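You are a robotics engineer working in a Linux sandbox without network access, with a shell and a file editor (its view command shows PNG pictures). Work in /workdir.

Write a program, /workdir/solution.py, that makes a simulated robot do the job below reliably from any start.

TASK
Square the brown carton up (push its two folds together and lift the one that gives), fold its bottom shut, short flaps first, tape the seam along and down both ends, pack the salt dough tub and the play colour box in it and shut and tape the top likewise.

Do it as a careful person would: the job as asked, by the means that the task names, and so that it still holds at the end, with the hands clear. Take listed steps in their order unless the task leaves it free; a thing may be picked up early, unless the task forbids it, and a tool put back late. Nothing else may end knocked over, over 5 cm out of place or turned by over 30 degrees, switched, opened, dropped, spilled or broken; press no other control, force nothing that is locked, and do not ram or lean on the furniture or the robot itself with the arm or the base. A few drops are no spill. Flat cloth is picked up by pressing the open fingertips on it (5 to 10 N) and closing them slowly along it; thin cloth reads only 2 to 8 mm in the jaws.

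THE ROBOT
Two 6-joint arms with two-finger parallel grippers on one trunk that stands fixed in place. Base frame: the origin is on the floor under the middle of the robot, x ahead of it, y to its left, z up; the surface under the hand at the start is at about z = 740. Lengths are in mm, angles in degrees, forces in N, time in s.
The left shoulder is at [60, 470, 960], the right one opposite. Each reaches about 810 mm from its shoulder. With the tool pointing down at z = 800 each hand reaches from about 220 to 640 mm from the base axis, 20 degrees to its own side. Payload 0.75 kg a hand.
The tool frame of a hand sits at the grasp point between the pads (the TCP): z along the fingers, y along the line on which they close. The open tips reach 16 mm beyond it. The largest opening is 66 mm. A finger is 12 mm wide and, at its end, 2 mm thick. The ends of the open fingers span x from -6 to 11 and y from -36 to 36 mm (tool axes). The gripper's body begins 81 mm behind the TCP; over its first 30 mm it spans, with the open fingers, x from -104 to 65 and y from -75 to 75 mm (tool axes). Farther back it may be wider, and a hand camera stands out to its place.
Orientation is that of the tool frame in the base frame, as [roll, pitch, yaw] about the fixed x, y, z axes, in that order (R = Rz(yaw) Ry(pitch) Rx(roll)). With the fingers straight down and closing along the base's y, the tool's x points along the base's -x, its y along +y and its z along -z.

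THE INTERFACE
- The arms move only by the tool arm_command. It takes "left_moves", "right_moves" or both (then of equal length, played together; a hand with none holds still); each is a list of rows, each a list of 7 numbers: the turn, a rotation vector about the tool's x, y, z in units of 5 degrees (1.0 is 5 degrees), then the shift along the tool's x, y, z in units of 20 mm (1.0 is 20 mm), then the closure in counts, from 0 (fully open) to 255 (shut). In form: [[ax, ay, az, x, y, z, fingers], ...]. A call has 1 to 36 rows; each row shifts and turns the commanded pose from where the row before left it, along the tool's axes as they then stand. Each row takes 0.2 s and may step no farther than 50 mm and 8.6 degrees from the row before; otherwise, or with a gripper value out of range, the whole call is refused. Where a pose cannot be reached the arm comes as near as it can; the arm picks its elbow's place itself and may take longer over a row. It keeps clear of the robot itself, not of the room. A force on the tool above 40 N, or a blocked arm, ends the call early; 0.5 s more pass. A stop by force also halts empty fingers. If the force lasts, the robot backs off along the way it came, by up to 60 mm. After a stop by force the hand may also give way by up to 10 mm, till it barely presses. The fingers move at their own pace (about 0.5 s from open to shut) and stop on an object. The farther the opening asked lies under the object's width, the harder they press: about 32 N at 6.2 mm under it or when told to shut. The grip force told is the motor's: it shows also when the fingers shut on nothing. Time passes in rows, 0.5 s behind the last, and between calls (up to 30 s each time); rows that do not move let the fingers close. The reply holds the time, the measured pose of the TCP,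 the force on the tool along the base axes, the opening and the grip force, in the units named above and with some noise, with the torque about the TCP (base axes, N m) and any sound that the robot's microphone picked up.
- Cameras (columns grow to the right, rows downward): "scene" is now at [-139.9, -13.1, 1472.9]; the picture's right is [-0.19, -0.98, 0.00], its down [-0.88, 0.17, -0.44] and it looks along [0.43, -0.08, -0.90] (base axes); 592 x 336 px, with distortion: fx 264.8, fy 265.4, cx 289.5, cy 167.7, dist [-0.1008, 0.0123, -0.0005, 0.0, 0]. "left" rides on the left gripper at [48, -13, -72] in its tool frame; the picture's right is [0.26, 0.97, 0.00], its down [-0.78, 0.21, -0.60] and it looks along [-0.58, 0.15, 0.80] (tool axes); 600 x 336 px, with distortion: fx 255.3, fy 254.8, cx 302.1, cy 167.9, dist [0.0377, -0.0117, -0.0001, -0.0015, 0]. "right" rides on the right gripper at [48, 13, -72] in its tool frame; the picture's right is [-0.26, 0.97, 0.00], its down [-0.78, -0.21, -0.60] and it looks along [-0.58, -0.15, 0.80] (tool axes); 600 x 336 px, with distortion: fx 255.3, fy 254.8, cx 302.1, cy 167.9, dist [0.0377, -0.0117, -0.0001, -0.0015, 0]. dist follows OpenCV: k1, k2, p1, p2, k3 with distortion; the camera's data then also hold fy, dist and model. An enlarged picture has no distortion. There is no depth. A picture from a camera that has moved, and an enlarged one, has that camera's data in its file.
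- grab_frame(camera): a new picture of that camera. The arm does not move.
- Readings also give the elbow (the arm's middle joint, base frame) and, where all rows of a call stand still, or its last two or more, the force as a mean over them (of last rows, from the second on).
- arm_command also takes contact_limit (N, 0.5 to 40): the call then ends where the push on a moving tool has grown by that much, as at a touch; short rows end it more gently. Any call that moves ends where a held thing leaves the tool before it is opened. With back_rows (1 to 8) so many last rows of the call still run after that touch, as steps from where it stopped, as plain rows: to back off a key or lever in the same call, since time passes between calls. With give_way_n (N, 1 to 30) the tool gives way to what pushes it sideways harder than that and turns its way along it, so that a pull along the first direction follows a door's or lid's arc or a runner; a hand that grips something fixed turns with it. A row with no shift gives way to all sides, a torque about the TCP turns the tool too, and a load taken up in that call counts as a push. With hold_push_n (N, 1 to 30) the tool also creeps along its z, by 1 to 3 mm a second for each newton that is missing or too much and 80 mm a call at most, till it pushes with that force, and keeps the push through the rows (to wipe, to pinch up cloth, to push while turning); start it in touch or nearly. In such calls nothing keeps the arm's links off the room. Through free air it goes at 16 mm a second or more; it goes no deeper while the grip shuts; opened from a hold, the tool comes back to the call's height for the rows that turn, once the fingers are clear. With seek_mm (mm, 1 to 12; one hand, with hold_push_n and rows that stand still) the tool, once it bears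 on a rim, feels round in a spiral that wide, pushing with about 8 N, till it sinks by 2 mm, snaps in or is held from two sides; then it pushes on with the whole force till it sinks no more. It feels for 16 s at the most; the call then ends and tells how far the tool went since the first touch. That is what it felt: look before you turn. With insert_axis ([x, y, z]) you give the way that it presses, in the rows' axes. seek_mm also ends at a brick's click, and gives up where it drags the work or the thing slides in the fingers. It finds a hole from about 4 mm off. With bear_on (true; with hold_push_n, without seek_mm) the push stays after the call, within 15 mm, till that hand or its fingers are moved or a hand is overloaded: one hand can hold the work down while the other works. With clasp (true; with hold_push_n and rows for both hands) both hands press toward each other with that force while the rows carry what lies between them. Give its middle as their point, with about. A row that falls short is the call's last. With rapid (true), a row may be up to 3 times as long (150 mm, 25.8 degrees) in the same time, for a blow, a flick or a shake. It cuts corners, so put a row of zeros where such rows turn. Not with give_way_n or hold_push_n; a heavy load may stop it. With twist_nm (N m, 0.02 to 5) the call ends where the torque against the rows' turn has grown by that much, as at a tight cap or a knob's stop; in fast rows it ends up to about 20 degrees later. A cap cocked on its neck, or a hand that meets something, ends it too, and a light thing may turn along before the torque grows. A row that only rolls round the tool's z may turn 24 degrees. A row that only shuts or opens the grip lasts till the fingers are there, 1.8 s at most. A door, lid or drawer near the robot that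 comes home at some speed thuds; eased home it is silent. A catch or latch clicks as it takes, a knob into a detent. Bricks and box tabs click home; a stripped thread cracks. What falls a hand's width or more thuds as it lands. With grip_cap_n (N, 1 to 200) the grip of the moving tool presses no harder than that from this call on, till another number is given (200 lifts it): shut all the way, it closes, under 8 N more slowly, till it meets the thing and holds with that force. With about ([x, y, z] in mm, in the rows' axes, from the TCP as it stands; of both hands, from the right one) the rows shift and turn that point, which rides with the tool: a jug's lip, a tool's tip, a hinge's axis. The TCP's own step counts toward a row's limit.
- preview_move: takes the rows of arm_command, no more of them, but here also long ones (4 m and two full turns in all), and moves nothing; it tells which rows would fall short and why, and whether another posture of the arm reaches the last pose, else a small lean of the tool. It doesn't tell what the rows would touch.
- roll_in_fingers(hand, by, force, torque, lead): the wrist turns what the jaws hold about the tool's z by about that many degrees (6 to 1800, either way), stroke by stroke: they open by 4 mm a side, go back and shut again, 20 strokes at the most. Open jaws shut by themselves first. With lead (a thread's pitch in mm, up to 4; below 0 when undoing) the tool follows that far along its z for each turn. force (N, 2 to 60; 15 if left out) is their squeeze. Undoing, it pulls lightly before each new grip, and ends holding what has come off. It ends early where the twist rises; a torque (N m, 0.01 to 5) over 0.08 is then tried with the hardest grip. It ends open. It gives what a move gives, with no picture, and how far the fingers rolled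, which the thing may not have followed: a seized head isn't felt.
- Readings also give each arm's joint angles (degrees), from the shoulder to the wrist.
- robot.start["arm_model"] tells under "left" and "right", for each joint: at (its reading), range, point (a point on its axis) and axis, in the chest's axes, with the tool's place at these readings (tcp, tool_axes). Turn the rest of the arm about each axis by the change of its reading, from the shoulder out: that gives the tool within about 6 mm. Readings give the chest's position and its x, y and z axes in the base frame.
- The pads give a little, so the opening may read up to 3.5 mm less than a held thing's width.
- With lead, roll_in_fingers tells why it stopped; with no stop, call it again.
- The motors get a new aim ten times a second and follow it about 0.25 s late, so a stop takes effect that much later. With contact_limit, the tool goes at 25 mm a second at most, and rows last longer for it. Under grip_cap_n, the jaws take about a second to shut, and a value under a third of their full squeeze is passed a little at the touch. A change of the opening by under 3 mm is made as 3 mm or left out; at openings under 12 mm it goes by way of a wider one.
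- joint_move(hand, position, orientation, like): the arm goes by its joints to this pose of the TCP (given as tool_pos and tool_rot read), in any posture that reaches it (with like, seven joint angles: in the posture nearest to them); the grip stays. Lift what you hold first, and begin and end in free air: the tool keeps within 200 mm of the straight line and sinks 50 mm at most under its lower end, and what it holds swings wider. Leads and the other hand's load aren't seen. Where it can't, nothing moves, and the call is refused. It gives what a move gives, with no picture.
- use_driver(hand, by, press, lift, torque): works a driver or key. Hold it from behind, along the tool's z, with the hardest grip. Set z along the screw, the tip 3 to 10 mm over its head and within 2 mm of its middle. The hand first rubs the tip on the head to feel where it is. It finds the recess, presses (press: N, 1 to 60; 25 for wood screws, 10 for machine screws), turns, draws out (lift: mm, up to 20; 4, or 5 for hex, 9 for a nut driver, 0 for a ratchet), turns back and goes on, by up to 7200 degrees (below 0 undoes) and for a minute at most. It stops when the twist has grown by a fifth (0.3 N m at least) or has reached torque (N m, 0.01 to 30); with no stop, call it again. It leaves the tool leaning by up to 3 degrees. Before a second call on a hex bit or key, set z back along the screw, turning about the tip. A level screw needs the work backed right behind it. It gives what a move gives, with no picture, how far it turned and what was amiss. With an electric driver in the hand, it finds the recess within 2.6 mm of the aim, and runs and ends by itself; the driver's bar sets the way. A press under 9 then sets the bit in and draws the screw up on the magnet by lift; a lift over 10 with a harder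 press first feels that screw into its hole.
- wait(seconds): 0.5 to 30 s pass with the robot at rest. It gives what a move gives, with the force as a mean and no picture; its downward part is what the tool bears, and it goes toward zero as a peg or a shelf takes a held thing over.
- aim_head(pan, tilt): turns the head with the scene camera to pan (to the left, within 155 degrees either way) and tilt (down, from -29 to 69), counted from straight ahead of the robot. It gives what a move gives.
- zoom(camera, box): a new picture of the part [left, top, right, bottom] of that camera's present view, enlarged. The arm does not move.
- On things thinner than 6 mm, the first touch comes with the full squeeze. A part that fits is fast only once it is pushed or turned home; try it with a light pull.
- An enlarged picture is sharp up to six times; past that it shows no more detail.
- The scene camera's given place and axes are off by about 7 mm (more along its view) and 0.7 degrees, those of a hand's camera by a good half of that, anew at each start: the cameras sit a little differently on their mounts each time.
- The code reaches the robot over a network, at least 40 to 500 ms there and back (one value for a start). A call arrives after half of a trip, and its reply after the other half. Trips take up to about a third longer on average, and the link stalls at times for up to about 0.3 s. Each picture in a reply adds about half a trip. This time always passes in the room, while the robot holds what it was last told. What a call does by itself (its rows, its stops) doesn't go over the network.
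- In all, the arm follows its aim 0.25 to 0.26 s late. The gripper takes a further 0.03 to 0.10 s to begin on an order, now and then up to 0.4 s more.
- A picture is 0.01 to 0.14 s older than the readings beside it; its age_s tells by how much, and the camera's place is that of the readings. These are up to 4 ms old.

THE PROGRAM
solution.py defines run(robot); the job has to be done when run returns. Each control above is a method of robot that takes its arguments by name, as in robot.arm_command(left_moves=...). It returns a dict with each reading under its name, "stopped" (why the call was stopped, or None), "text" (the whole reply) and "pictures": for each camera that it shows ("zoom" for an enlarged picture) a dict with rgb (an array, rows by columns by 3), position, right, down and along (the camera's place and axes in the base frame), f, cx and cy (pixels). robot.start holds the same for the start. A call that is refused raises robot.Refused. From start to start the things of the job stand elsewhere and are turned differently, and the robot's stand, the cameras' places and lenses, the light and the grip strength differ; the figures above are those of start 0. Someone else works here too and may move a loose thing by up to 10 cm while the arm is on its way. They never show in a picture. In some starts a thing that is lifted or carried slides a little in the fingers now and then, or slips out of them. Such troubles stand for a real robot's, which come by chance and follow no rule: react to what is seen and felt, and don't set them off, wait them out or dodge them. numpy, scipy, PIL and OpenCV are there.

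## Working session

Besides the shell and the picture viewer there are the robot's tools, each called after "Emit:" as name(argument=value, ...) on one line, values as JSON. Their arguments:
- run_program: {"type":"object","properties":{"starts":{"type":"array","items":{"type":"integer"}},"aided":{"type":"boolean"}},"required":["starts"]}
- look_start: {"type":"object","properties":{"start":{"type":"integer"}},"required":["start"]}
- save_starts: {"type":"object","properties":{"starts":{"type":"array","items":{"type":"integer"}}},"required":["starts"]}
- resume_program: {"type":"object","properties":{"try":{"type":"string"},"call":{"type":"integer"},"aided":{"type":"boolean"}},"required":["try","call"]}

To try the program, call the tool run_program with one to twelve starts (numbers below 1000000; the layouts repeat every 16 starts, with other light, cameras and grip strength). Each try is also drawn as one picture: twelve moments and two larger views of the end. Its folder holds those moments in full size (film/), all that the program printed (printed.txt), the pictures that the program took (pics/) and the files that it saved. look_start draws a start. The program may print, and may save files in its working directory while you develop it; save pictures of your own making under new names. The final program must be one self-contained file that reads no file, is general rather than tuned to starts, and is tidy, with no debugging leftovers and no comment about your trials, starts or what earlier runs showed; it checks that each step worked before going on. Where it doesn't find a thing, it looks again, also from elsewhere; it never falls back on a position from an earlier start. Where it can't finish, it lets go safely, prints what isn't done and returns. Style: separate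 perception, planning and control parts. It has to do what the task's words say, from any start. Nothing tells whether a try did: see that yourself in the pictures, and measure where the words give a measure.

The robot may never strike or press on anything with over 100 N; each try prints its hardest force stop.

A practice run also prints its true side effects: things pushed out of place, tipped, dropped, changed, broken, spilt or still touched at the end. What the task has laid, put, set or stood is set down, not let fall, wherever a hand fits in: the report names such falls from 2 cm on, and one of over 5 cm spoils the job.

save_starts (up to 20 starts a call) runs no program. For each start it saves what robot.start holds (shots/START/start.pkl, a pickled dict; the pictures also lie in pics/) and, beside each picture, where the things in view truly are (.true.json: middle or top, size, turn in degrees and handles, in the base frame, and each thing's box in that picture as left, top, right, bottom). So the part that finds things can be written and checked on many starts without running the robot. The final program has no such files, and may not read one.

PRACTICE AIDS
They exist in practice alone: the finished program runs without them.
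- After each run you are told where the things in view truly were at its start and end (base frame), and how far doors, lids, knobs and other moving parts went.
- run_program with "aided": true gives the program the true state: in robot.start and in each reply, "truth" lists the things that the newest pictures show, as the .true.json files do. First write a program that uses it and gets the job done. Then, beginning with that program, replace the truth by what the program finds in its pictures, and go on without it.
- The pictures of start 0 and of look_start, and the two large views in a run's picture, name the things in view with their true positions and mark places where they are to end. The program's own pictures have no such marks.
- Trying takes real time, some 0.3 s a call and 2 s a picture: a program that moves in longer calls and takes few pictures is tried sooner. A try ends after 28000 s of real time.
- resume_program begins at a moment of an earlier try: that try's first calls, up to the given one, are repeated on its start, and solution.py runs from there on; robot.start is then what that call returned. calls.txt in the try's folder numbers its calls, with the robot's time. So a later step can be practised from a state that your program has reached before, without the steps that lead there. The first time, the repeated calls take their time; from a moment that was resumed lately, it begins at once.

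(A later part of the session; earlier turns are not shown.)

View /workdir/view/m0.png

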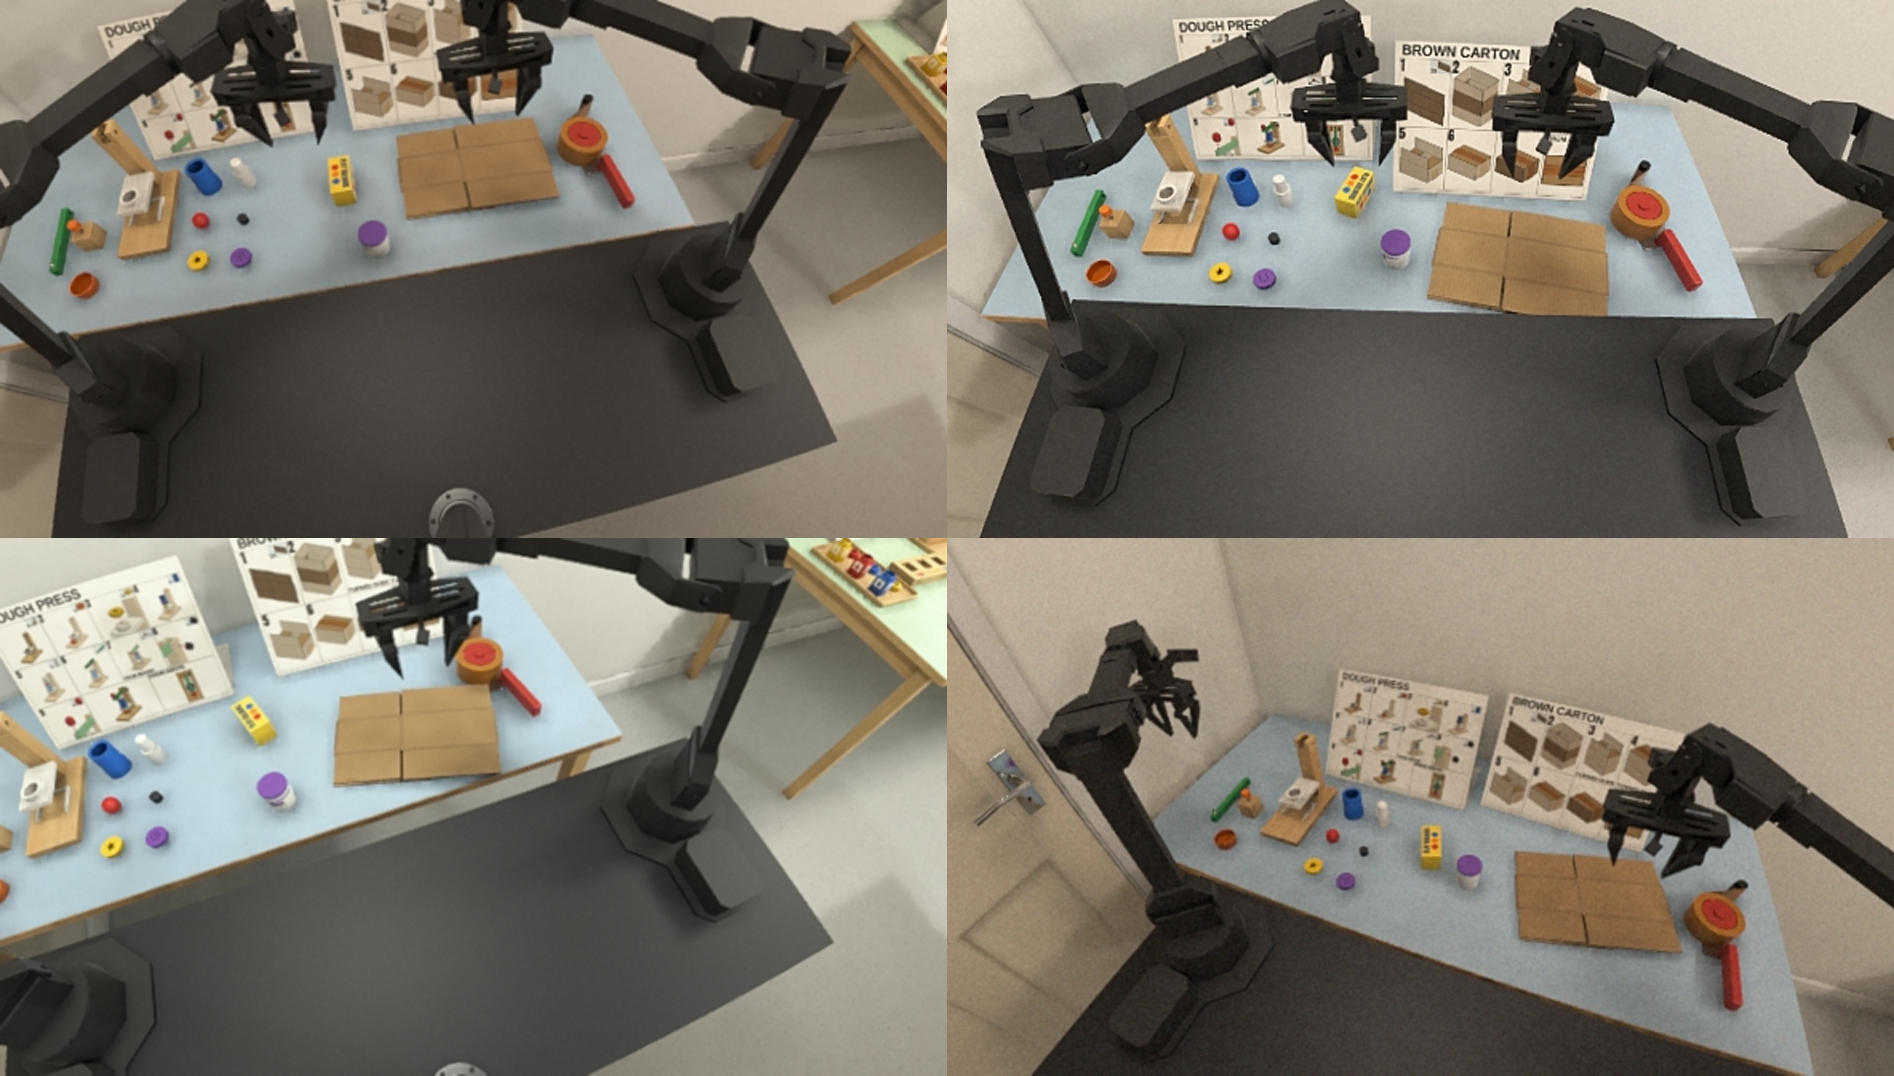

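View /workdir/view/m1.png

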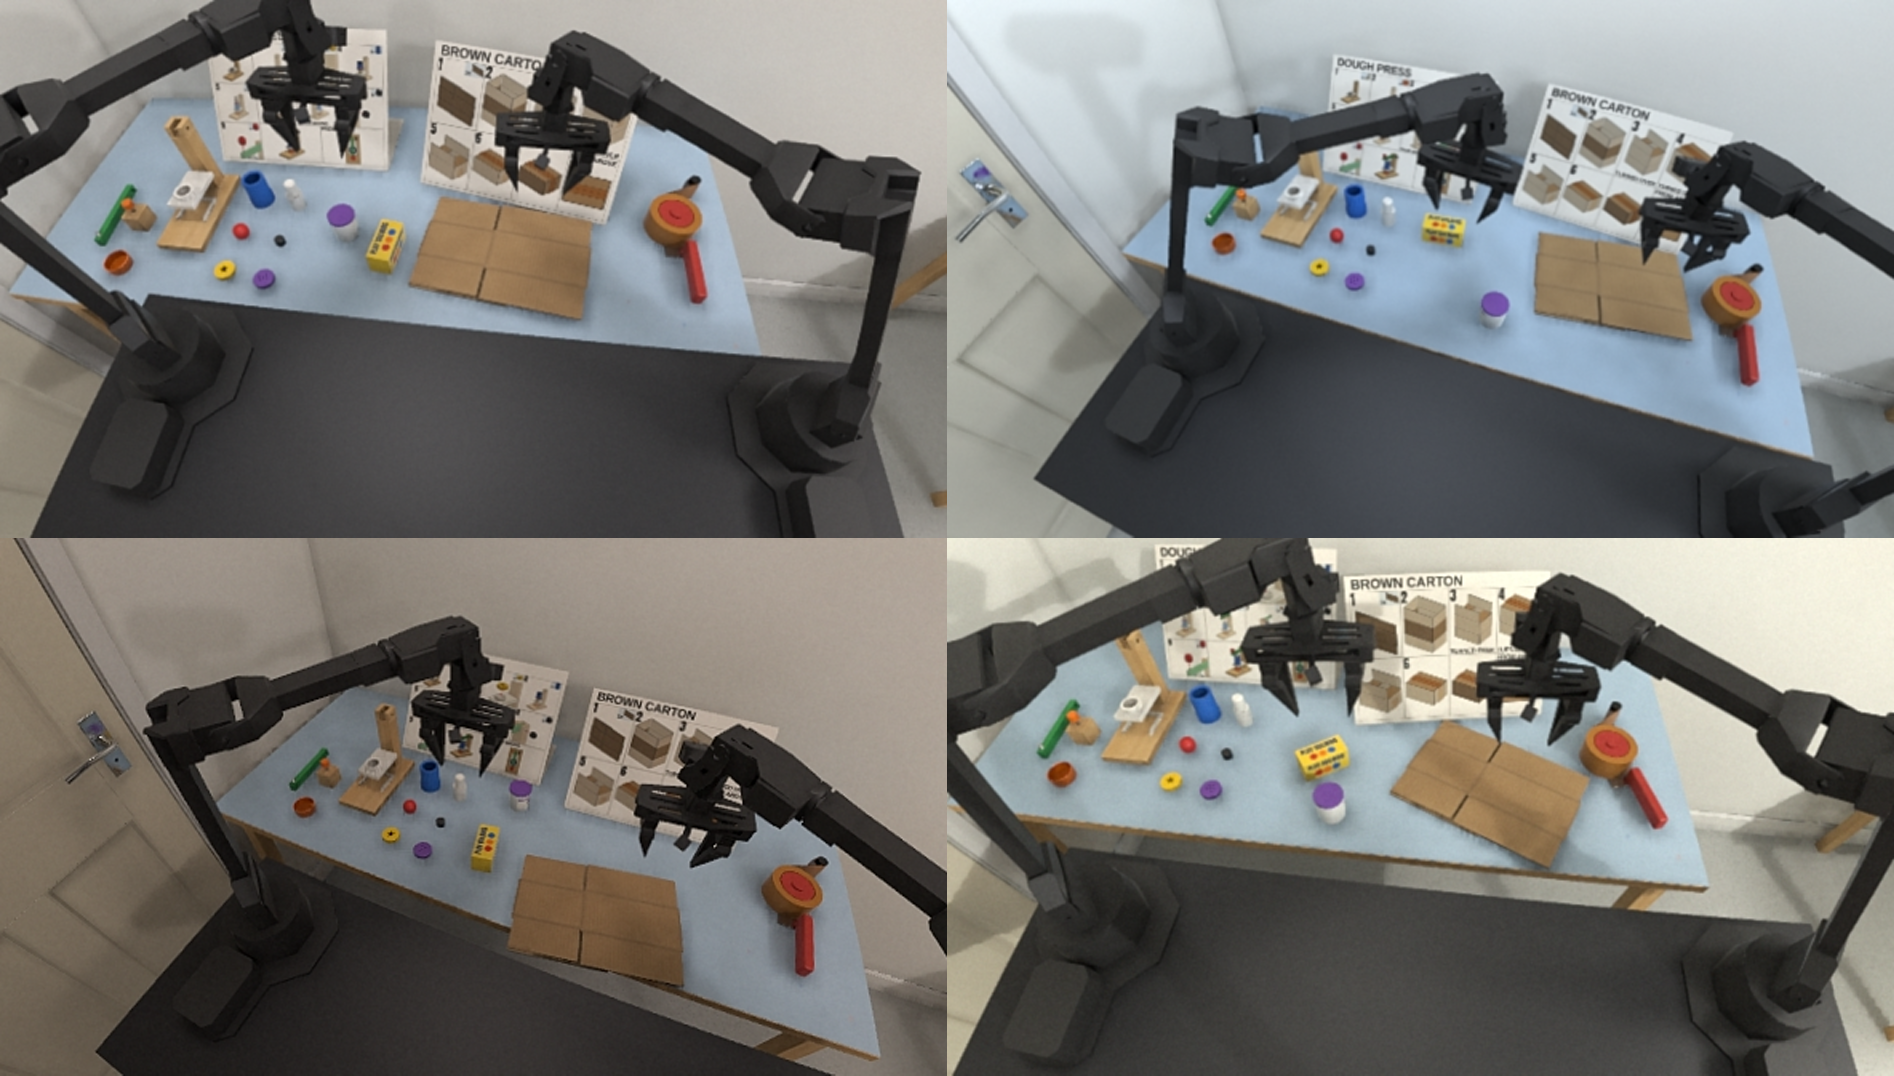

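```bash
cd /workdir; python3 -c "
import json
for s in range(16):
    d=json.load(open(f'shots/{s}/pics/000_scene.true.json'))
    T={t['name']:t for t in d['things']}
    print(s, end=' ')
    for n in T:
        if 'flap' in n or 'wall' in n: continue
        t=T[n]
        if any(k in n for k in ['carton','tub','box','gun']):
            print('   ',n,t.get('centre',t.get('top')),t['size'],t['yaw'],t.get('handles',''))
    print('      others',[(n,T[n]['centre'][:2]) for n in T if not any(k in n for k in ['carton','tub','box','gun'])])
    print('      ',[(n[13:],T[n]['centre'][:2],T[n]['now']) for n in T if 'wall' in n])
"; python3 -c "
import numpy,scipy,cv2,PIL;print(numpy.__version__,scipy.__version__,cv2.__version__,PIL.__version__)
try:
    import matplotlib; print('mpl')
except Exception as e: print(e)
try:
    import mujoco; print('mj')
except Exception as e: print(e)
"; which gcc g++ cc
```

```text
0     brown carton [472.0, -96.0, 742.0] [200.0, 96.0, 4.0] -92.0 
    salt dough tub [300.0, 72.0, 771.0] [56.0, 56.0, 63.0] 142.0 
    brown carton inside [430.0, -95.0, 813.0] [188.0, 128.0] -92.0 
    play colour box [466.0, 128.0, 765.0] [95.0, 45.0, 50.0] -179.0 
    red tape gun [436.0, -430.0, 769.0] [307.0, 125.0, 58.0] 5.0 [[345.0, -456.0, 769.0]]
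      others [('noodle die', [328.0, 350.0]), ('pin cap', [423.0, 350.0]), ('press piston', [528.0, 345.0])]
       [('back wall', [468.0, -236.0], 178.0), ('left wall', [473.0, -66.0], 2.0)]
1     brown carton [351.0, -128.0, 742.0] [200.0, 96.0, 4.0] -100.0 
    salt dough tub [336.0, 49.0, 771.0] [56.0, 56.0, 63.0] 167.0 
    brown carton inside [309.0, -121.0, 813.0] [188.0, 128.0] -100.0 
    play colour box [486.0, 142.0, 765.0] [95.0, 45.0, 50.0] 160.0 
    carton leaflet [599.0, -149.0, 873.0] [420.0, 193.0, 265.0] -92.0 
      others [('pin cap', [373.0, 300.0]), ('noodle die', [278.0, 300.0]), ('press piston', [478.0, 295.0])]
       [('left wall', [356.0, -99.0], 2.0), ('back wall', [326.0, -266.0], 178.0)]
2     salt dough tub [374.0, 152.0, 771.0] [56.0, 56.0, 63.0] -129.0 
    brown carton inside [416.0, -64.0, 813.0] [188.0, 128.0] -106.0 
    play colour box [578.0, 174.0, 765.0] [95.0, 45.0, 50.0] 20.0 
      others [('catch dish', [378.0, 740.0]), ('pivot pin', [493.0, 745.0]), ('pin block', [493.0, 745.0]), ('press lever', [506.0, 825.0]), ('press stand', [536.0, 615.0]), ('star die', [388.0, 490.0])]
       [('back wall', [417.0, -210.0], 178.0), ('left wall', [465.0, -47.0], 2.0)]
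3     salt dough tub [433.0, 96.0, 771.0] [56.0, 56.0, 63.0] 100.0 
    brown carton inside [425.0, -122.0, 813.0] [188.0, 128.0] -77.0 
    play colour box [479.0, 200.0, 765.0] [95.0, 45.0, 50.0] 19.0 
      others [('pivot pin', [443.0, 695.0]), ('pin block', [443.0, 695.0]), ('catch dish', [328.0, 690.0]), ('press lever', [456.0, 775.0]), ('press stand', [485.0, 565.0]), ('star die', [338.0, 440.0])]
       [('left wall', [459.0, -83.0], 2.0), ('back wall', [498.0, -249.0], 178.0)]
4     brown carton [405.0, 51.0, 742.0] [200.0, 96.0, 4.0] -97.0 
    salt dough tub [414.0, 315.0, 771.0] [56.0, 56.0, 63.0] 116.0 
    brown carton inside [363.0, 56.0, 813.0] [188.0, 128.0] -97.0 
    play colour box [372.0, 217.0, 765.0] [95.0, 45.0, 50.0] -7.0 
    carton leaflet [625.0, -40.0, 873.0] [420.0, 193.0, 265.0] -101.0 
      others [('pin cap', [373.0, 450.0]), ('noodle die', [278.0, 450.0]), ('press piston', [478.0, 445.0])]
       [('back wall', [387.0, -88.0], 178.0), ('left wall', [409.0, 81.0], 2.0)]
5     brown carton [506.0, -174.0, 742.0] [200.0, 96.0, 4.0] -85.0 
    salt dough tub [336.0, -3.0, 771.0] [56.0, 56.0, 63.0] 124.0 
    brown carton inside [464.0, -178.0, 813.0] [188.0, 128.0] -85.0 
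    play colour box [523.0, 153.0, 765.0] [95.0, 45.0, 50.0] -84.0 
    red tape gun [487.0, -513.0, 769.0] [307.0, 125.0, 58.0] -3.0 [[393.0, -526.0, 769.0]]
      others [('noodle die', [328.0, 300.0]), ('pin cap', [423.0, 300.0]), ('press piston', [528.0, 295.0])]
       [('back wall', [519.0, -314.0], 178.0), ('left wall', [503.0, -144.0], 2.0)]
6     brown carton [364.0, 16.0, 742.0] [200.0, 96.0, 4.0] -81.0 
    salt dough tub [613.0, 196.0, 771.0] [56.0, 56.0, 63.0] 31.0 
    brown carton inside [323.0, 10.0, 813.0] [188.0, 128.0] -81.0 
    play colour box [430.0, 217.0, 765.0] [95.0, 45.0, 50.0] 10.0 
      others [('noodle die', [378.0, 350.0]), ('pin cap', [473.0, 350.0]), ('star die', [388.0, 440.0]), ('press piston', [578.0, 345.0])]
       [('back wall', [386.0, -122.0], 178.0), ('left wall', [360.0, 46.0], 2.0)]
7     salt dough tub [358.0, 201.0, 771.0] [56.0, 56.0, 63.0] 104.0 
    brown carton inside [447.0, -22.0, 813.0] [188.0, 128.0] -114.0 
    play colour box [471.0, 241.0, 765.0] [95.0, 45.0, 50.0] -55.0 
    red tape gun [527.0, -363.0, 769.0] [307.0, 125.0, 58.0] 17.0 [[442.0, -406.0, 769.0]]
    carton leaflet [729.0, 11.0, 873.0] [420.0, 193.0, 265.0] -78.0 
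      others [('noodle die', [378.0, 450.0])]
       [('back wall', [428.0, -166.0], 178.0), ('left wall', [498.0, -11.0], 2.0)]
8     brown carton [482.0, -61.0, 742.0] [200.0, 96.0, 4.0] -67.0 
    salt dough tub [392.0, 213.0, 771.0] [56.0, 56.0, 63.0] 165.0 
    brown carton inside [444.0, -77.0, 813.0] [188.0, 128.0] -67.0 
    play colour box [493.0, 262.0, 765.0] [95.0, 45.0, 50.0] 35.0 
    red tape gun [517.0, -432.0, 769.0] [307.0, 125.0, 58.0] -4.0 [[422.0, -442.0, 769.0]]
      others [('noodle die', [378.0, 350.0]), ('pin cap', [473.0, 350.0]), ('star die', [388.0, 440.0])]
       [('left wall', [471.0, -33.0], 2.0), ('back wall', [536.0, -190.0], 178.0)]
9     salt dough tub [347.0, 111.0, 771.0] [56.0, 56.0, 63.0] 157.0 
    brown carton inside [241.0, -89.0, 813.0] [188.0, 128.0] -88.0 
    play colour box [456.0, 36.0, 765.0] [95.0, 45.0, 50.0] -143.0 
    carton leaflet [645.0, -233.0, 873.0] [420.0, 193.0, 265.0] -90.0 
      others [('pin cap', [373.0, 250.0]), ('noodle die', [278.0, 250.0]), ('press piston', [478.0, 245.0]), ('lever knob', [383.0, 340.0]), ('star die', [288.0, 340.0])]
       [('back wall', [289.0, -227.0], 178.0), ('left wall', [282.0, -57.0], 2.0)]
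10     brown carton [365.0, -69.0, 742.0] [200.0, 96.0, 4.0] -111.0 
    salt dough tub [327.0, 167.0, 771.0] [56.0, 56.0, 63.0] 158.0 
    brown carton inside [326.0, -54.0, 813.0] [188.0, 128.0] -111.0 
    play colour box [461.0, 174.0, 765.0] [95.0, 45.0, 50.0] 99.0 
      others [('press piston', [478.0, 395.0]), ('pin cap', [373.0, 400.0]), ('noodle die', [278.0, 400.0]), ('press barrel', [488.0, 485.0])]
       [('left wall', [376.0, -41.0], 2.0), ('back wall', [315.0, -199.0], 178.0)]
11     brown carton [403.0, -195.0, 742.0] [200.0, 96.0, 4.0] -90.0 
    salt dough tub [414.0, 79.0, 771.0] [56.0, 56.0, 63.0] 88.0 
    brown carton inside [361.0, -195.0, 813.0] [188.0, 128.0] -90.0 
    play colour box [519.0, -40.0, 765.0] [95.0, 45.0, 50.0] -175.0 
    red tape gun [442.0, -571.0, 769.0] [307.0, 125.0, 58.0] 10.0 [[353.0, -604.0, 769.0]]
      others [('noodle die', [328.0, 250.0]), ('pin cap', [423.0, 250.0]), ('press piston', [528.0, 245.0])]
       [('back wall', [403.0, -335.0], 178.0), ('left wall', [403.0, -165.0], 2.0)]
12     brown carton [403.0, 5.0, 742.0] [200.0, 96.0, 4.0] -90.0 
    salt dough tub [442.0, 196.0, 771.0] [56.0, 56.0, 63.0] 13.0 
    brown carton inside [361.0, 5.0, 813.0] [188.0, 128.0] -90.0 
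    play colour box [466.0, 296.0, 765.0] [95.0, 45.0, 50.0] -91.0 
    red tape gun [442.0, -371.0, 769.0] [307.0, 125.0, 58.0] 10.0 [[353.0, -404.0, 769.0]]
      others [('pin cap', [423.0, 450.0]), ('press piston', [528.0, 445.0]), ('noodle die', [328.0, 450.0])]
       [('back wall', [403.0, -135.0], 178.0), ('left wall', [403.0, 35.0], 2.0)]
13     salt dough tub [321.0, 33.0, 771.0] [56.0, 56.0, 63.0] 117.0 
    brown carton inside [434.0, -142.0, 813.0] [188.0, 128.0] -115.0 
    play colour box [523.0, 30.0, 765.0] [95.0, 45.0, 50.0] 80.0 
      others [('pivot pin', [443.0, 645.0]), ('pin block', [443.0, 645.0]), ('catch dish', [328.0, 640.0]), ('press lever', [456.0, 725.0]), ('press stand', [486.0, 515.0])]
       [('back wall', [413.0, -287.0], 178.0), ('left wall', [485.0, -133.0], 2.0)]
14     salt dough tub [338.0, 45.0, 771.0] [56.0, 56.0, 63.0] -177.0 
    brown carton inside [455.0, -121.0, 813.0] [188.0, 128.0] -139.0 
    play colour box [340.0, 219.0, 765.0] [95.0, 45.0, 50.0] -21.0 
    red tape gun [469.0, -436.0, 769.0] [307.0, 125.0, 58.0] -1.0 [[375.0, -452.0, 769.0]]
      others [('noodle die', [328.0, 350.0]), ('pin cap', [423.0, 350.0]), ('press piston', [528.0, 345.0]), ('star die', [338.0, 440.0])]
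       [('back wall', [376.0, -244.0], 178.0), ('left wall', [505.0, -133.0], 2.0)]
15     salt dough tub [492.0, 74.0, 771.0] [56.0, 56.0, 63.0] 126.0 
    brown carton inside [471.0, -100.0, 813.0] [188.0, 128.0] -101.0 
    play colour box [373.0, 150.0, 765.0] [95.0, 45.0, 50.0] -126.0 
    red tape gun [473.0, -427.0, 769.0] [307.0, 125.0, 58.0] 20.0 [[391.0, -475.0, 769.0]]
      others [('noodle die', [378.0, 350.0]), ('pin cap', [473.0, 350.0]), ('press piston', [578.0, 345.0]), ('star die', [388.0, 440.0])]
       [('back wall', [486.0, -246.0], 178.0), ('left wall', [518.0, -79.0], 2.0)]
2.3.5 1.16.1 4.12.0 12.3.0
No module named 'matplotlib'
mjwhich: no gcc in (/usr/local/sbin:/usr/local/bin:/usr/sbin:/usr/bin:/sbin:/bin)
which: no g++ in (/usr/local/sbin:/usr/local/bin:/usr/sbin:/usr/bin:/sbin:/bin)
which: no cc in (/usr/local/sbin:/usr/local/bin:/usr/sbin:/usr/bin:/sbin:/bin)
```

View /workdir/view/m2.png

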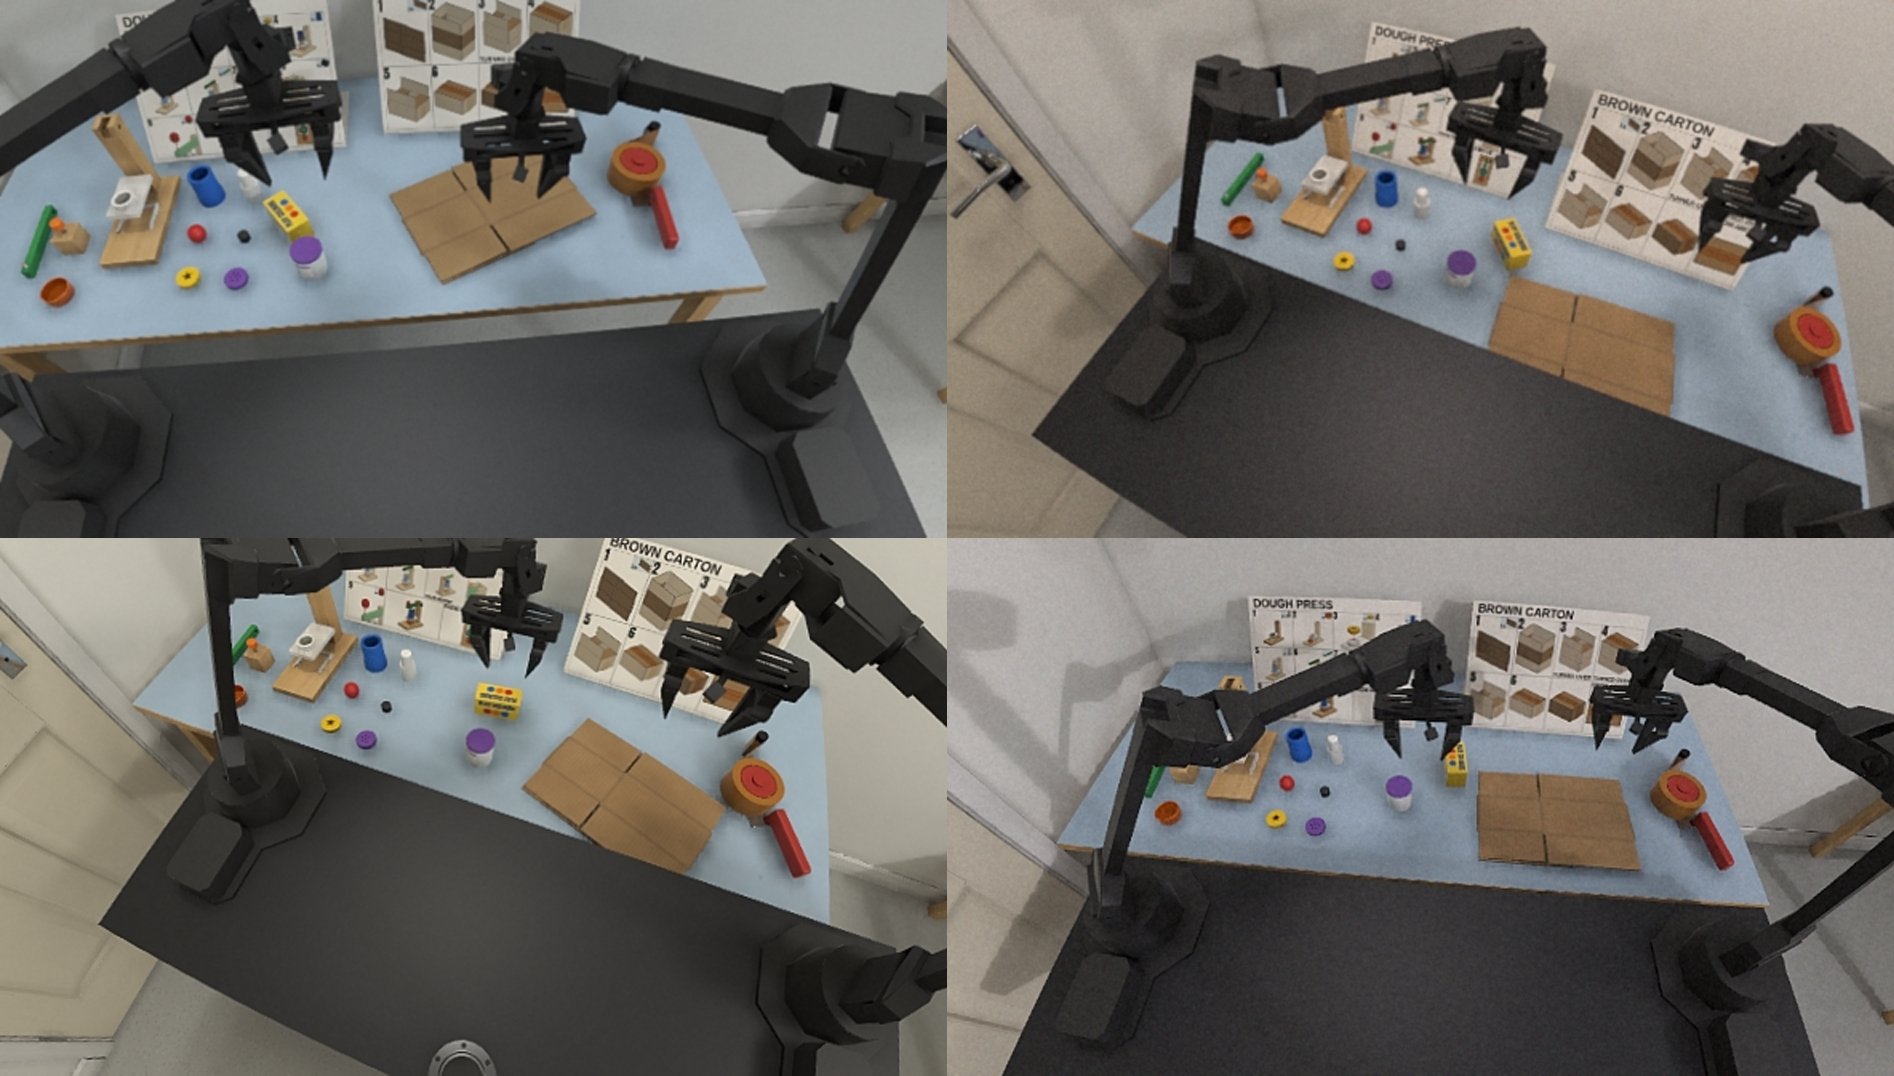

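View /workdir/view/m3.png

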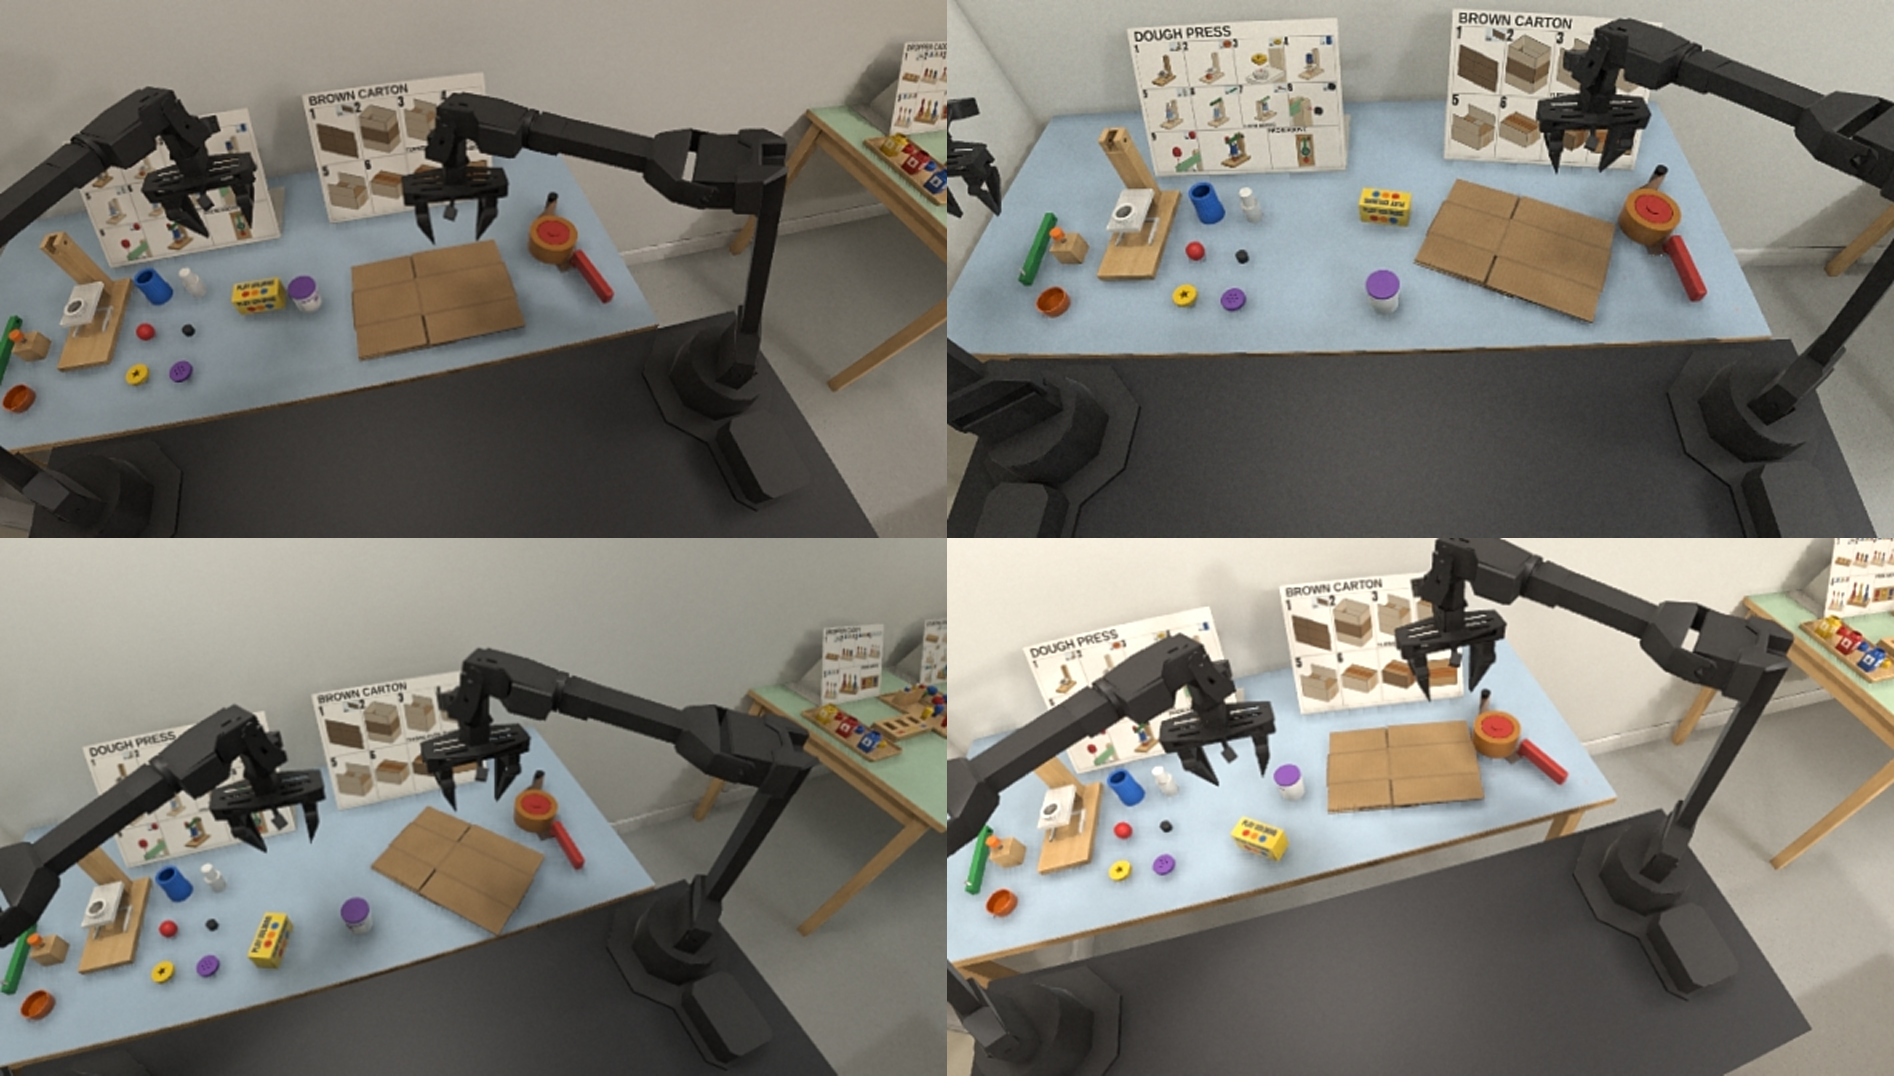

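```bash
cd /workdir; python3 -c "
import mujoco; print(mujoco.__version__)"; python3 -m pip list 2>/dev/null | head -40; python3 -c "
import pickle,numpy as np
for s in range(16):
    d=pickle.load(open(f'shots/{s}/start.pkl','rb'))
    print(s,d['left_tool_pos'],d['left_tool_rot'],d['right_tool_pos'],d['right_tool_rot'],d['head pan, tilt'],d['pictures']['scene']['position'],d['pictures']['scene']['f'], d['pictures']['left']['f'])
"
```

```text
3.10.0
0 [325.4, 139.4, 1047.8] [179.0, -0.7, 179.8] [320.8, -148.5, 1043.2] [-179.0, -0.8, -179.8] [-11.0, 63.8] [-139.9  -13.1 1472.9] 264.8 255.3
1 [338.8, 101.2, 1019.9] [179.0, -0.9, 179.8] [316.2, -158.2, 1025.2] [-179.1, -0.8, -179.8] [1.5, 58.5] [-134.5    1.9 1484.3] 279.8 255.3
2 [321.4, 720.9, 1030.1] [-178.9, -1.2, -179.8] [321.4, -146.9, 1041.3] [-179.0, -0.8, -179.8] [-20.4, 61.0] [-141.9  -24.2 1481.2] 274.5 255.3
3 [340.9, 700.1, 1065.5] [-179.1, -1.3, -179.8] [315.1, -160.0, 1061.8] [-179.1, -0.7, -179.7] [21.1, 43.5] [-124.5   31.9 1505.6] 254.3 255.3
4 [331.5, 255.2, 1060.3] [179.3, -0.9, 180.0] [346.7, -59.6, 1004.7] [-178.9, -0.8, -179.6] [6.4, 57.1] [-133.1    8.3 1486.2] 277.5 255.3
5 [340.5, 93.2, 1026.1] [178.9, -0.8, 179.7] [375.3, -248.9, 991.9] [-179.3, -0.9, -179.8] [18.0, 52.5] [-131.2   24.6 1492.4] 262.3 255.3
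6 [344.4, 237.2, 1079.7] [179.2, -1.0, 179.9] [335.1, -109.6, 1029.6] [-179.1, -0.8, -179.5] [23.7, 45.9] [-128.    34.7 1501.9] 256.3 255.3
7 [312.5, 167.0, 1068.5] [179.0, -0.8, 179.9] [336.8, -103.5, 1018.8] [-179.1, -0.7, -179.7] [7.1, 54.7] [-130.4    9.5 1489.4] 293.7 255.3
8 [317.2, 158.3, 1067.0] [179.1, -0.8, 179.9] [328.9, -127.7, 990.5] [-179.0, -0.7, -179.8] [-6.2, 56.1] [-130.5   -8.3 1485. ] 318.3 255.3
9 [341.9, 86.4, 1027.5] [179.0, -0.9, 179.7] [398.0, -272.6, 992.6] [-179.4, -1.0, -179.8] [22.9, 55.2] [-136.6   29.7 1488.5] 271.6 255.3
10 [389.5, 149.5, 953.5] [179.1, -0.9, 179.8] [262.9, -121.4, 1080.1] [-179.0, -0.6, -179.8] [20.8, 62.9] [-144.4   23.8 1479. ] 267.3 255.3
11 [351.0, 29.3, 982.4] [178.9, -0.8, 179.6] [411.4, -315.5, 975.6] [-179.6, -1.1, -179.7] [5.0, 54.0] [-129.3    6.8 1490.3] 259.6 255.3
12 [401.6, 244.7, 1037.3] [179.3, -1.0, 179.8] [338.3, -100.6, 999.2] [-179.0, -0.8, -179.8] [-12.4, 51.1] [-127.8  -17.4 1494.3] 269.0 255.3
13 [368.5, 658.0, 969.1] [-179.2, -1.3, -179.8] [413.5, -269.1, 979.4] [-179.5, -1.0, -179.8] [-1.9, 55.3] [-130.6   -2.5 1488.5] 307.3 255.3
14 [337.0, 105.3, 1040.3] [179.0, -0.8, 179.7] [300.3, -187.5, 1079.6] [-179.1, -0.6, -179.9] [-18.1, 45.0] [-124.2  -27.  1503.2] 253.7 255.3
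15 [333.7, 116.0, 1006.1] [179.0, -0.7, 179.9] [355.5, -219.7, 1068.1] [-179.2, -0.9, -179.8] [-15.9, 54.3] [-132.3  -21.3 1490. ] 273.0 255.3
```

```bash
mkdir -p /workdir/dev && cd /workdir && cat > dev/base0.py <<'EOF'
import numpy as np, cv2, json, time
from scipy.spatial.transform import Rotation as Rot

def rpy(r): return Rot.from_euler('xyz', r, degrees=True).as_matrix()
def torpy(R): return Rot.from_matrix(R).as_euler('xyz', degrees=True)
def frame(z, y=None, x=None):
    z=np.array(z,float); z/=np.linalg.norm(z)
    if y is not None:
        y=np.array(y,float); y-=z*(y@z); y/=np.linalg.norm(y); x=np.cross(y,z)
    else:
        x=np.array(x,float); x-=z*(x@z); x/=np.linalg.norm(x); y=np.cross(z,x)
    return np.column_stack([x,y,z])
def rows(p0,R0,p1,R1,g,step=40,turn=7):
    d=np.array(p1)-p0; rv=Rot.from_matrix(R0.T@R1).as_rotvec()
    n=int(max(1,np.ceil(np.linalg.norm(d)/step),np.ceil(np.degrees(np.linalg.norm(rv))/turn)))
    out=[];R=R0.copy()
    for i in range(n):
        out.append([*(np.degrees(rv)/n/5),*(R.T@d/n/20),g]); R=R@Rot.from_rotvec(rv/n).as_matrix()
    return [[float(v) for v in r] for r in out]
def save(name,pic):
    cv2.imwrite(name+'.png',pic['rgb'][:,:,::-1])
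    json.dump({k:(v.tolist() if hasattr(v,'tolist') else v) for k,v in pic.items() if k!='rgb'},open(name+'.json','w'))
EOF
cat dev/base0.py > solution.py; cat >> solution.py <<'EOF'
def run(robot):
    r=robot.start
    print([m for m in dir(robot) if not m.startswith('_')])
    def go(h,p,R,g=0):
        nonlocal r
        rw=rows(np.array(r[h+'_tool_pos']),rpy(r[h+'_tool_rot']),p,R,g)
        r=robot.arm_command(**{h+'_moves':rw})
        print('want',p,torpy(R).round(1),'got',r[h+'_tool_pos'],r[h+'_tool_rot'],r[h+'_wrist_force'],r['clock'],len(rw),r['stopped'],list(r['pictures']))
        return r
    D=frame([0,0,-1],y=[0,1,0])
    go('right',[330,-420,1000],D)
    print(r['text'])
    print({k:v for k,v in r.items() if k not in('text','pictures')})
    go('left',[330,420,1000],D)
    for i in range(3):
        r=robot.arm_command(left_moves=[[0,0,0,0,0,0,0]])
        print(r['left_tool_pos'],r['left_tool_rot'],r['left_wrist_force'],r['clock'])
    r=robot.aim_head(pan=-5,tilt=40)
    print(r['text'])
    r=robot.grab_frame(camera='scene'); save('scene',r['pictures']['scene']); print(r['text'])
    pic=r['pictures']['scene']
    def proj(P):
        d=np.array(P)-pic['position']
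        return pic['cx']+pic['f']*(d@pic['right'])/(d@pic['along']),pic['cy']+pic['f']*(d@pic['down'])/(d@pic['along'])
    for n,P,w in [('leaf',[740,-130,873],75),('gun',[436,-430,769],50),('carton',[470,-160,745],70)]:
        u,v=proj(P)
        z=robot.zoom(camera='scene',box=[int(u-w),int(v-w*.65),int(u+w),int(v+w*.65)])
        print(z['text']); save('z_'+n,z['pictures']['zoom']); print(z['pictures']['zoom']['rgb'].shape)
    r=robot.wait(seconds=0.5)
    go('right',[400,-430,900],D); save('gun1',robot.grab_frame(camera='right')['pictures']['right'])
    go('right',[320,-430,930],D); save('gun2',robot.grab_frame(camera='right')['pictures']['right'])
    go('right',[480,-430,900],D); save('gun3',robot.grab_frame(camera='right')['pictures']['right'])
    print(robot.preview_move(right_moves=[[0,0,0,-30,0,0,0]])['text'])
EOF
```

```text
(no output)
```

Emit:
run_program(starts=[0], aided=true)

```text
start 0: the program ran to its end; ended at 20 s after 18 calls; force stops 0; side effects: none; picture: runs/003_start0/film.png
truly, at the start (base frame, mm): brown carton middle [472.0, -96.0, 742.0], turned -92.0 degrees; salt dough tub middle [300.0, 72.0, 771.0], turned 142.0 degrees; brown carton inside top [430.0, -95.0, 813.0], turned -92.0 degrees; play colour box middle [466.0, 128.0, 765.0], turned -179.0 degrees; brown carton back bottom flap middle [384.0, -233.0, 751.0], turned to 0.0 degrees (shut 90.0, open 0.0); brown carton front bottom flap middle [388.0, -93.0, 742.0], turned to 0.0 degrees (shut 90.0, open 0.0); brown carton left bottom flap middle [393.0, -63.0, 748.0], turned to 0.0 degrees (shut 90.0, open 0.0); brown carton back wall middle [468.0, -236.0, 751.0], turned to 178.0 degrees (shut 90.0, open 0.0); brown carton left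 wall middle [473.0, -66.0, 748.0], turned to 2.0 degrees (shut 90.0, open 0.0); noodle die middle [328.0, 350.0, 747.0], turned 90.0 degrees; pin cap middle [423.0, 350.0, 749.0], turned 90.0 degrees; brown carton back top flap middle [551.0, -238.0, 751.0], turned to 0.0 degrees (shut 90.0, open 0.0); brown carton left top flap middle [552.0, -68.0, 748.0], turned to 0.0 degrees (shut 90.0, open 0.0); brown carton front top flap middle [555.0, -98.0, 742.0], turned to 0.0 degrees (shut 90.0, open 0.0); press piston middle [528.0, 345.0, 777.0], turned 90.0 degrees; red tape gun middle [436.0, -430.0, 769.0], turned 5.0 degrees
truly, at the end (base frame, mm): brown carton middle [472.0, -96.0, 742.0], turned -92.0 degrees; salt dough tub middle [300.0, 72.0, 771.0], turned 142.0 degrees; brown carton inside top [430.0, -95.0, 813.0], turned -92.0 degrees; play colour box middle [466.0, 128.0, 765.0], turned -179.0 degrees; red tape gun middle [436.0, -430.0, 769.0], turned 5.0 degrees; brown carton right wall middle [467.0, -266.0, 744.0], turned to 2.0 degrees (shut 90.0, open 0.0); brown carton right bottom flap middle [387.0, -263.0, 744.0], turned to -0.0 degrees (shut 90.0, open 0.0); brown carton back wall middle [468.0, -236.0, 751.0], turned to 178.0 degrees (shut 90.0, open 0.0); star die middle [338.0, 440.0, 747.0], turned 90.0 degrees; brown carton back top flap middle [551.0, -238.0, 751.0], turned to 0.0 degrees (shut 90.0, open 0.0); noodle die middle [328.0, 350.0, 747.0], turned 90.0 degrees; lever knob middle [433.0, 440.0, 757.0], turned 90.0 degrees; brown carton back bottom flap middle [384.0, -233.0, 751.0], turned to 0.0 degrees (shut 90.0, open 0.0); pin cap middle [423.0, 350.0, 749.0], turned 90.0 degrees; press barrel middle [538.0, 435.0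, 775.0], turned 90.0 degrees; press piston middle [528.0, 345.0, 777.0], turned 90.0 degrees
truly, parts that move: brown carton back bottom flap turns from 90 (shut) to 0 (open) degrees: 0 at the start, 0 to 0 on the way, 0 at the end; brown carton front bottom flap turns from 90 (shut) to 0 (open) degrees: 0 at the start, 0 to 0 on the way, 0 at the end; brown carton left bottom flap turns from 90 (shut) to 0 (open) degrees: 0 at the start, 0 to 0 on the way, 0 at the end; brown carton back wall turns from 90 (shut) to 0 (open) degrees: 178 at the start, 178 to 178 on the way, 178 at the end; brown carton left wall turns from 90 (shut) to 0 (open) degrees: 2 at the start, 2 to 2 on the way, 2 at the end; brown carton back top flap turns from 90 (shut) to 0 (open) degrees: 0 at the start, 0 to 0 on the way, 0 at the end; brown carton left top flap turns from 90 (shut) to 0 (open) degrees: 0 at the start, 0 to 0 on the way, 0 at the end; brown carton front top flap turns from 90 (shut) to 0 (open) degrees: 0 at the start, 0 to 0 on the way, 0 at the end
, 0.0], 'pivot': [423.0, -94.0, 742.0], 'now': 0.0, 'shut_open': [90.0, 0.0]}, {'name': 'brown carton left wall', 'centre': [473.0, -66.0, 748.0], 'moves': 'turns', 'axis': [-1.0, 0.03, 0.0], 'pivot': [470.0, -136.0, 749.0], 'now': 2.0, 'shut_open': [90.0, 0.0]}, {'name': 'press piston', 'centre': [528.0, 345.0, 777.0], 'size': [35.0, 35.0, 75.0], 'yaw': 90.0, 'tilt': 0, 'foot_top_z': [740.0, 815.0]}, {'name': 'star die', 'centre': [338.0, 440.0, 747.0], 'size': [43.0, 43.0, 15.0], 'yaw': 90.0, 'tilt': 0, 'foot_top_z': [740.0, 755.0]}, {'name': 'brown carton left top flap', 'centre': [552.0, -68.0, 748.0], 'handles': [[580.0, -69.0, 748.0]], 'moves': 'turns', 'axis': [0.03, 1.0, -0.03], 'pivot': [517.0, -67.0, 748.0], 'now':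 0.0, 'shut_open': [90.0, 0.0]}]}
want [330, 420, 1000] [180.   0. 180.] got [333.3, 420.0, 996.1] [-179.5, -0.3, -179.9] [6.4, -1.0, 1.2] 4.6 8 None []
[333.0, 420.0, 995.8] [-179.4, -0.3, -180.0] [5.7, -2.2, 2.3] 5.7
[332.9, 420.0, 995.8] [-179.4, -0.3, -180.0] [6.8, -2.0, 1.9] 6.8
[332.8, 420.1, 995.7] [-179.4, -0.3, -180.0] [6.4, -1.6, 1.9] 7.9
clock: 9.6
left_tool_pos: [332.8, 420.2, 995.4]
left_tool_rot: [-179.4, -0.3, -180.0]
left_wrist_force: [5.4, -1.2, 1.1]
left_wrist_torque: [0.1, 0.07, 0.02]
left_opening: 65.9
left_finger_force: 0.0
left_joint angles: [9.9, -13.8, 0.0, 117.3, 0.6, 76.7, 9.7]
left_elbow: [47.0, 471.9, 1266.0]
right_tool_pos: [328.3, -419.7, 999.4]
right_tool_rot: [179.2, -0.3, -180.0]
right_wrist_force: [5.8, 2.0, 1.3]
right_wrist_torque: [-0.08, 0.02, -0.05]
right_opening: 65.9
right_finger_force: 0.0
right_joint angles: [10.0, -14.8, 0.0, 117.5, 0.8, 77.5, 9.8]
right_elbow: [41.0, -472.9, 1265.0]
chest position: [-0.0, 0.1, 960.0]
chest axes: [[1.0, 0.0, 0.0], [0.0, 1.0, 0.0], [0.0, 0.0, 1.0]]
head pan, tilt: [-5.0, 40.0]
taken
3.37 times; it has an f, cx and cy of its own
(335, 592, 3)
4.84 times; it has an f, cx and cy of its own
(335, 592, 3)
3.56 times; it has an f, cx and cy of its own
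(335, 592, 3)
want [400, -430, 900] [180.   0. 180.] got [398.3, -424.9, 899.4] [179.9, -0.5, -179.9] [-7.2, 0.6, -0.5] 15.0 4 None []
want [320, -430, 930] [180.   0. 180.] got [325.9, -434.0, 929.6] [-179.9, 0.7, 179.5] [6.7, 0.2, -0.5] 17.1 3 None []
want [480, -430, 900] [180.   0. 180.] got [473.7, -426.5, 898.0] [179.8, -0.4, -179.5] [-7.8, -0.3, -0.7] 19.3 4 None []
right hand would fall short: row 1 (row 1: the arm is stretched; short by 432.0 mm and 0.0 degrees; no clear posture reaches the last pose from here)
```

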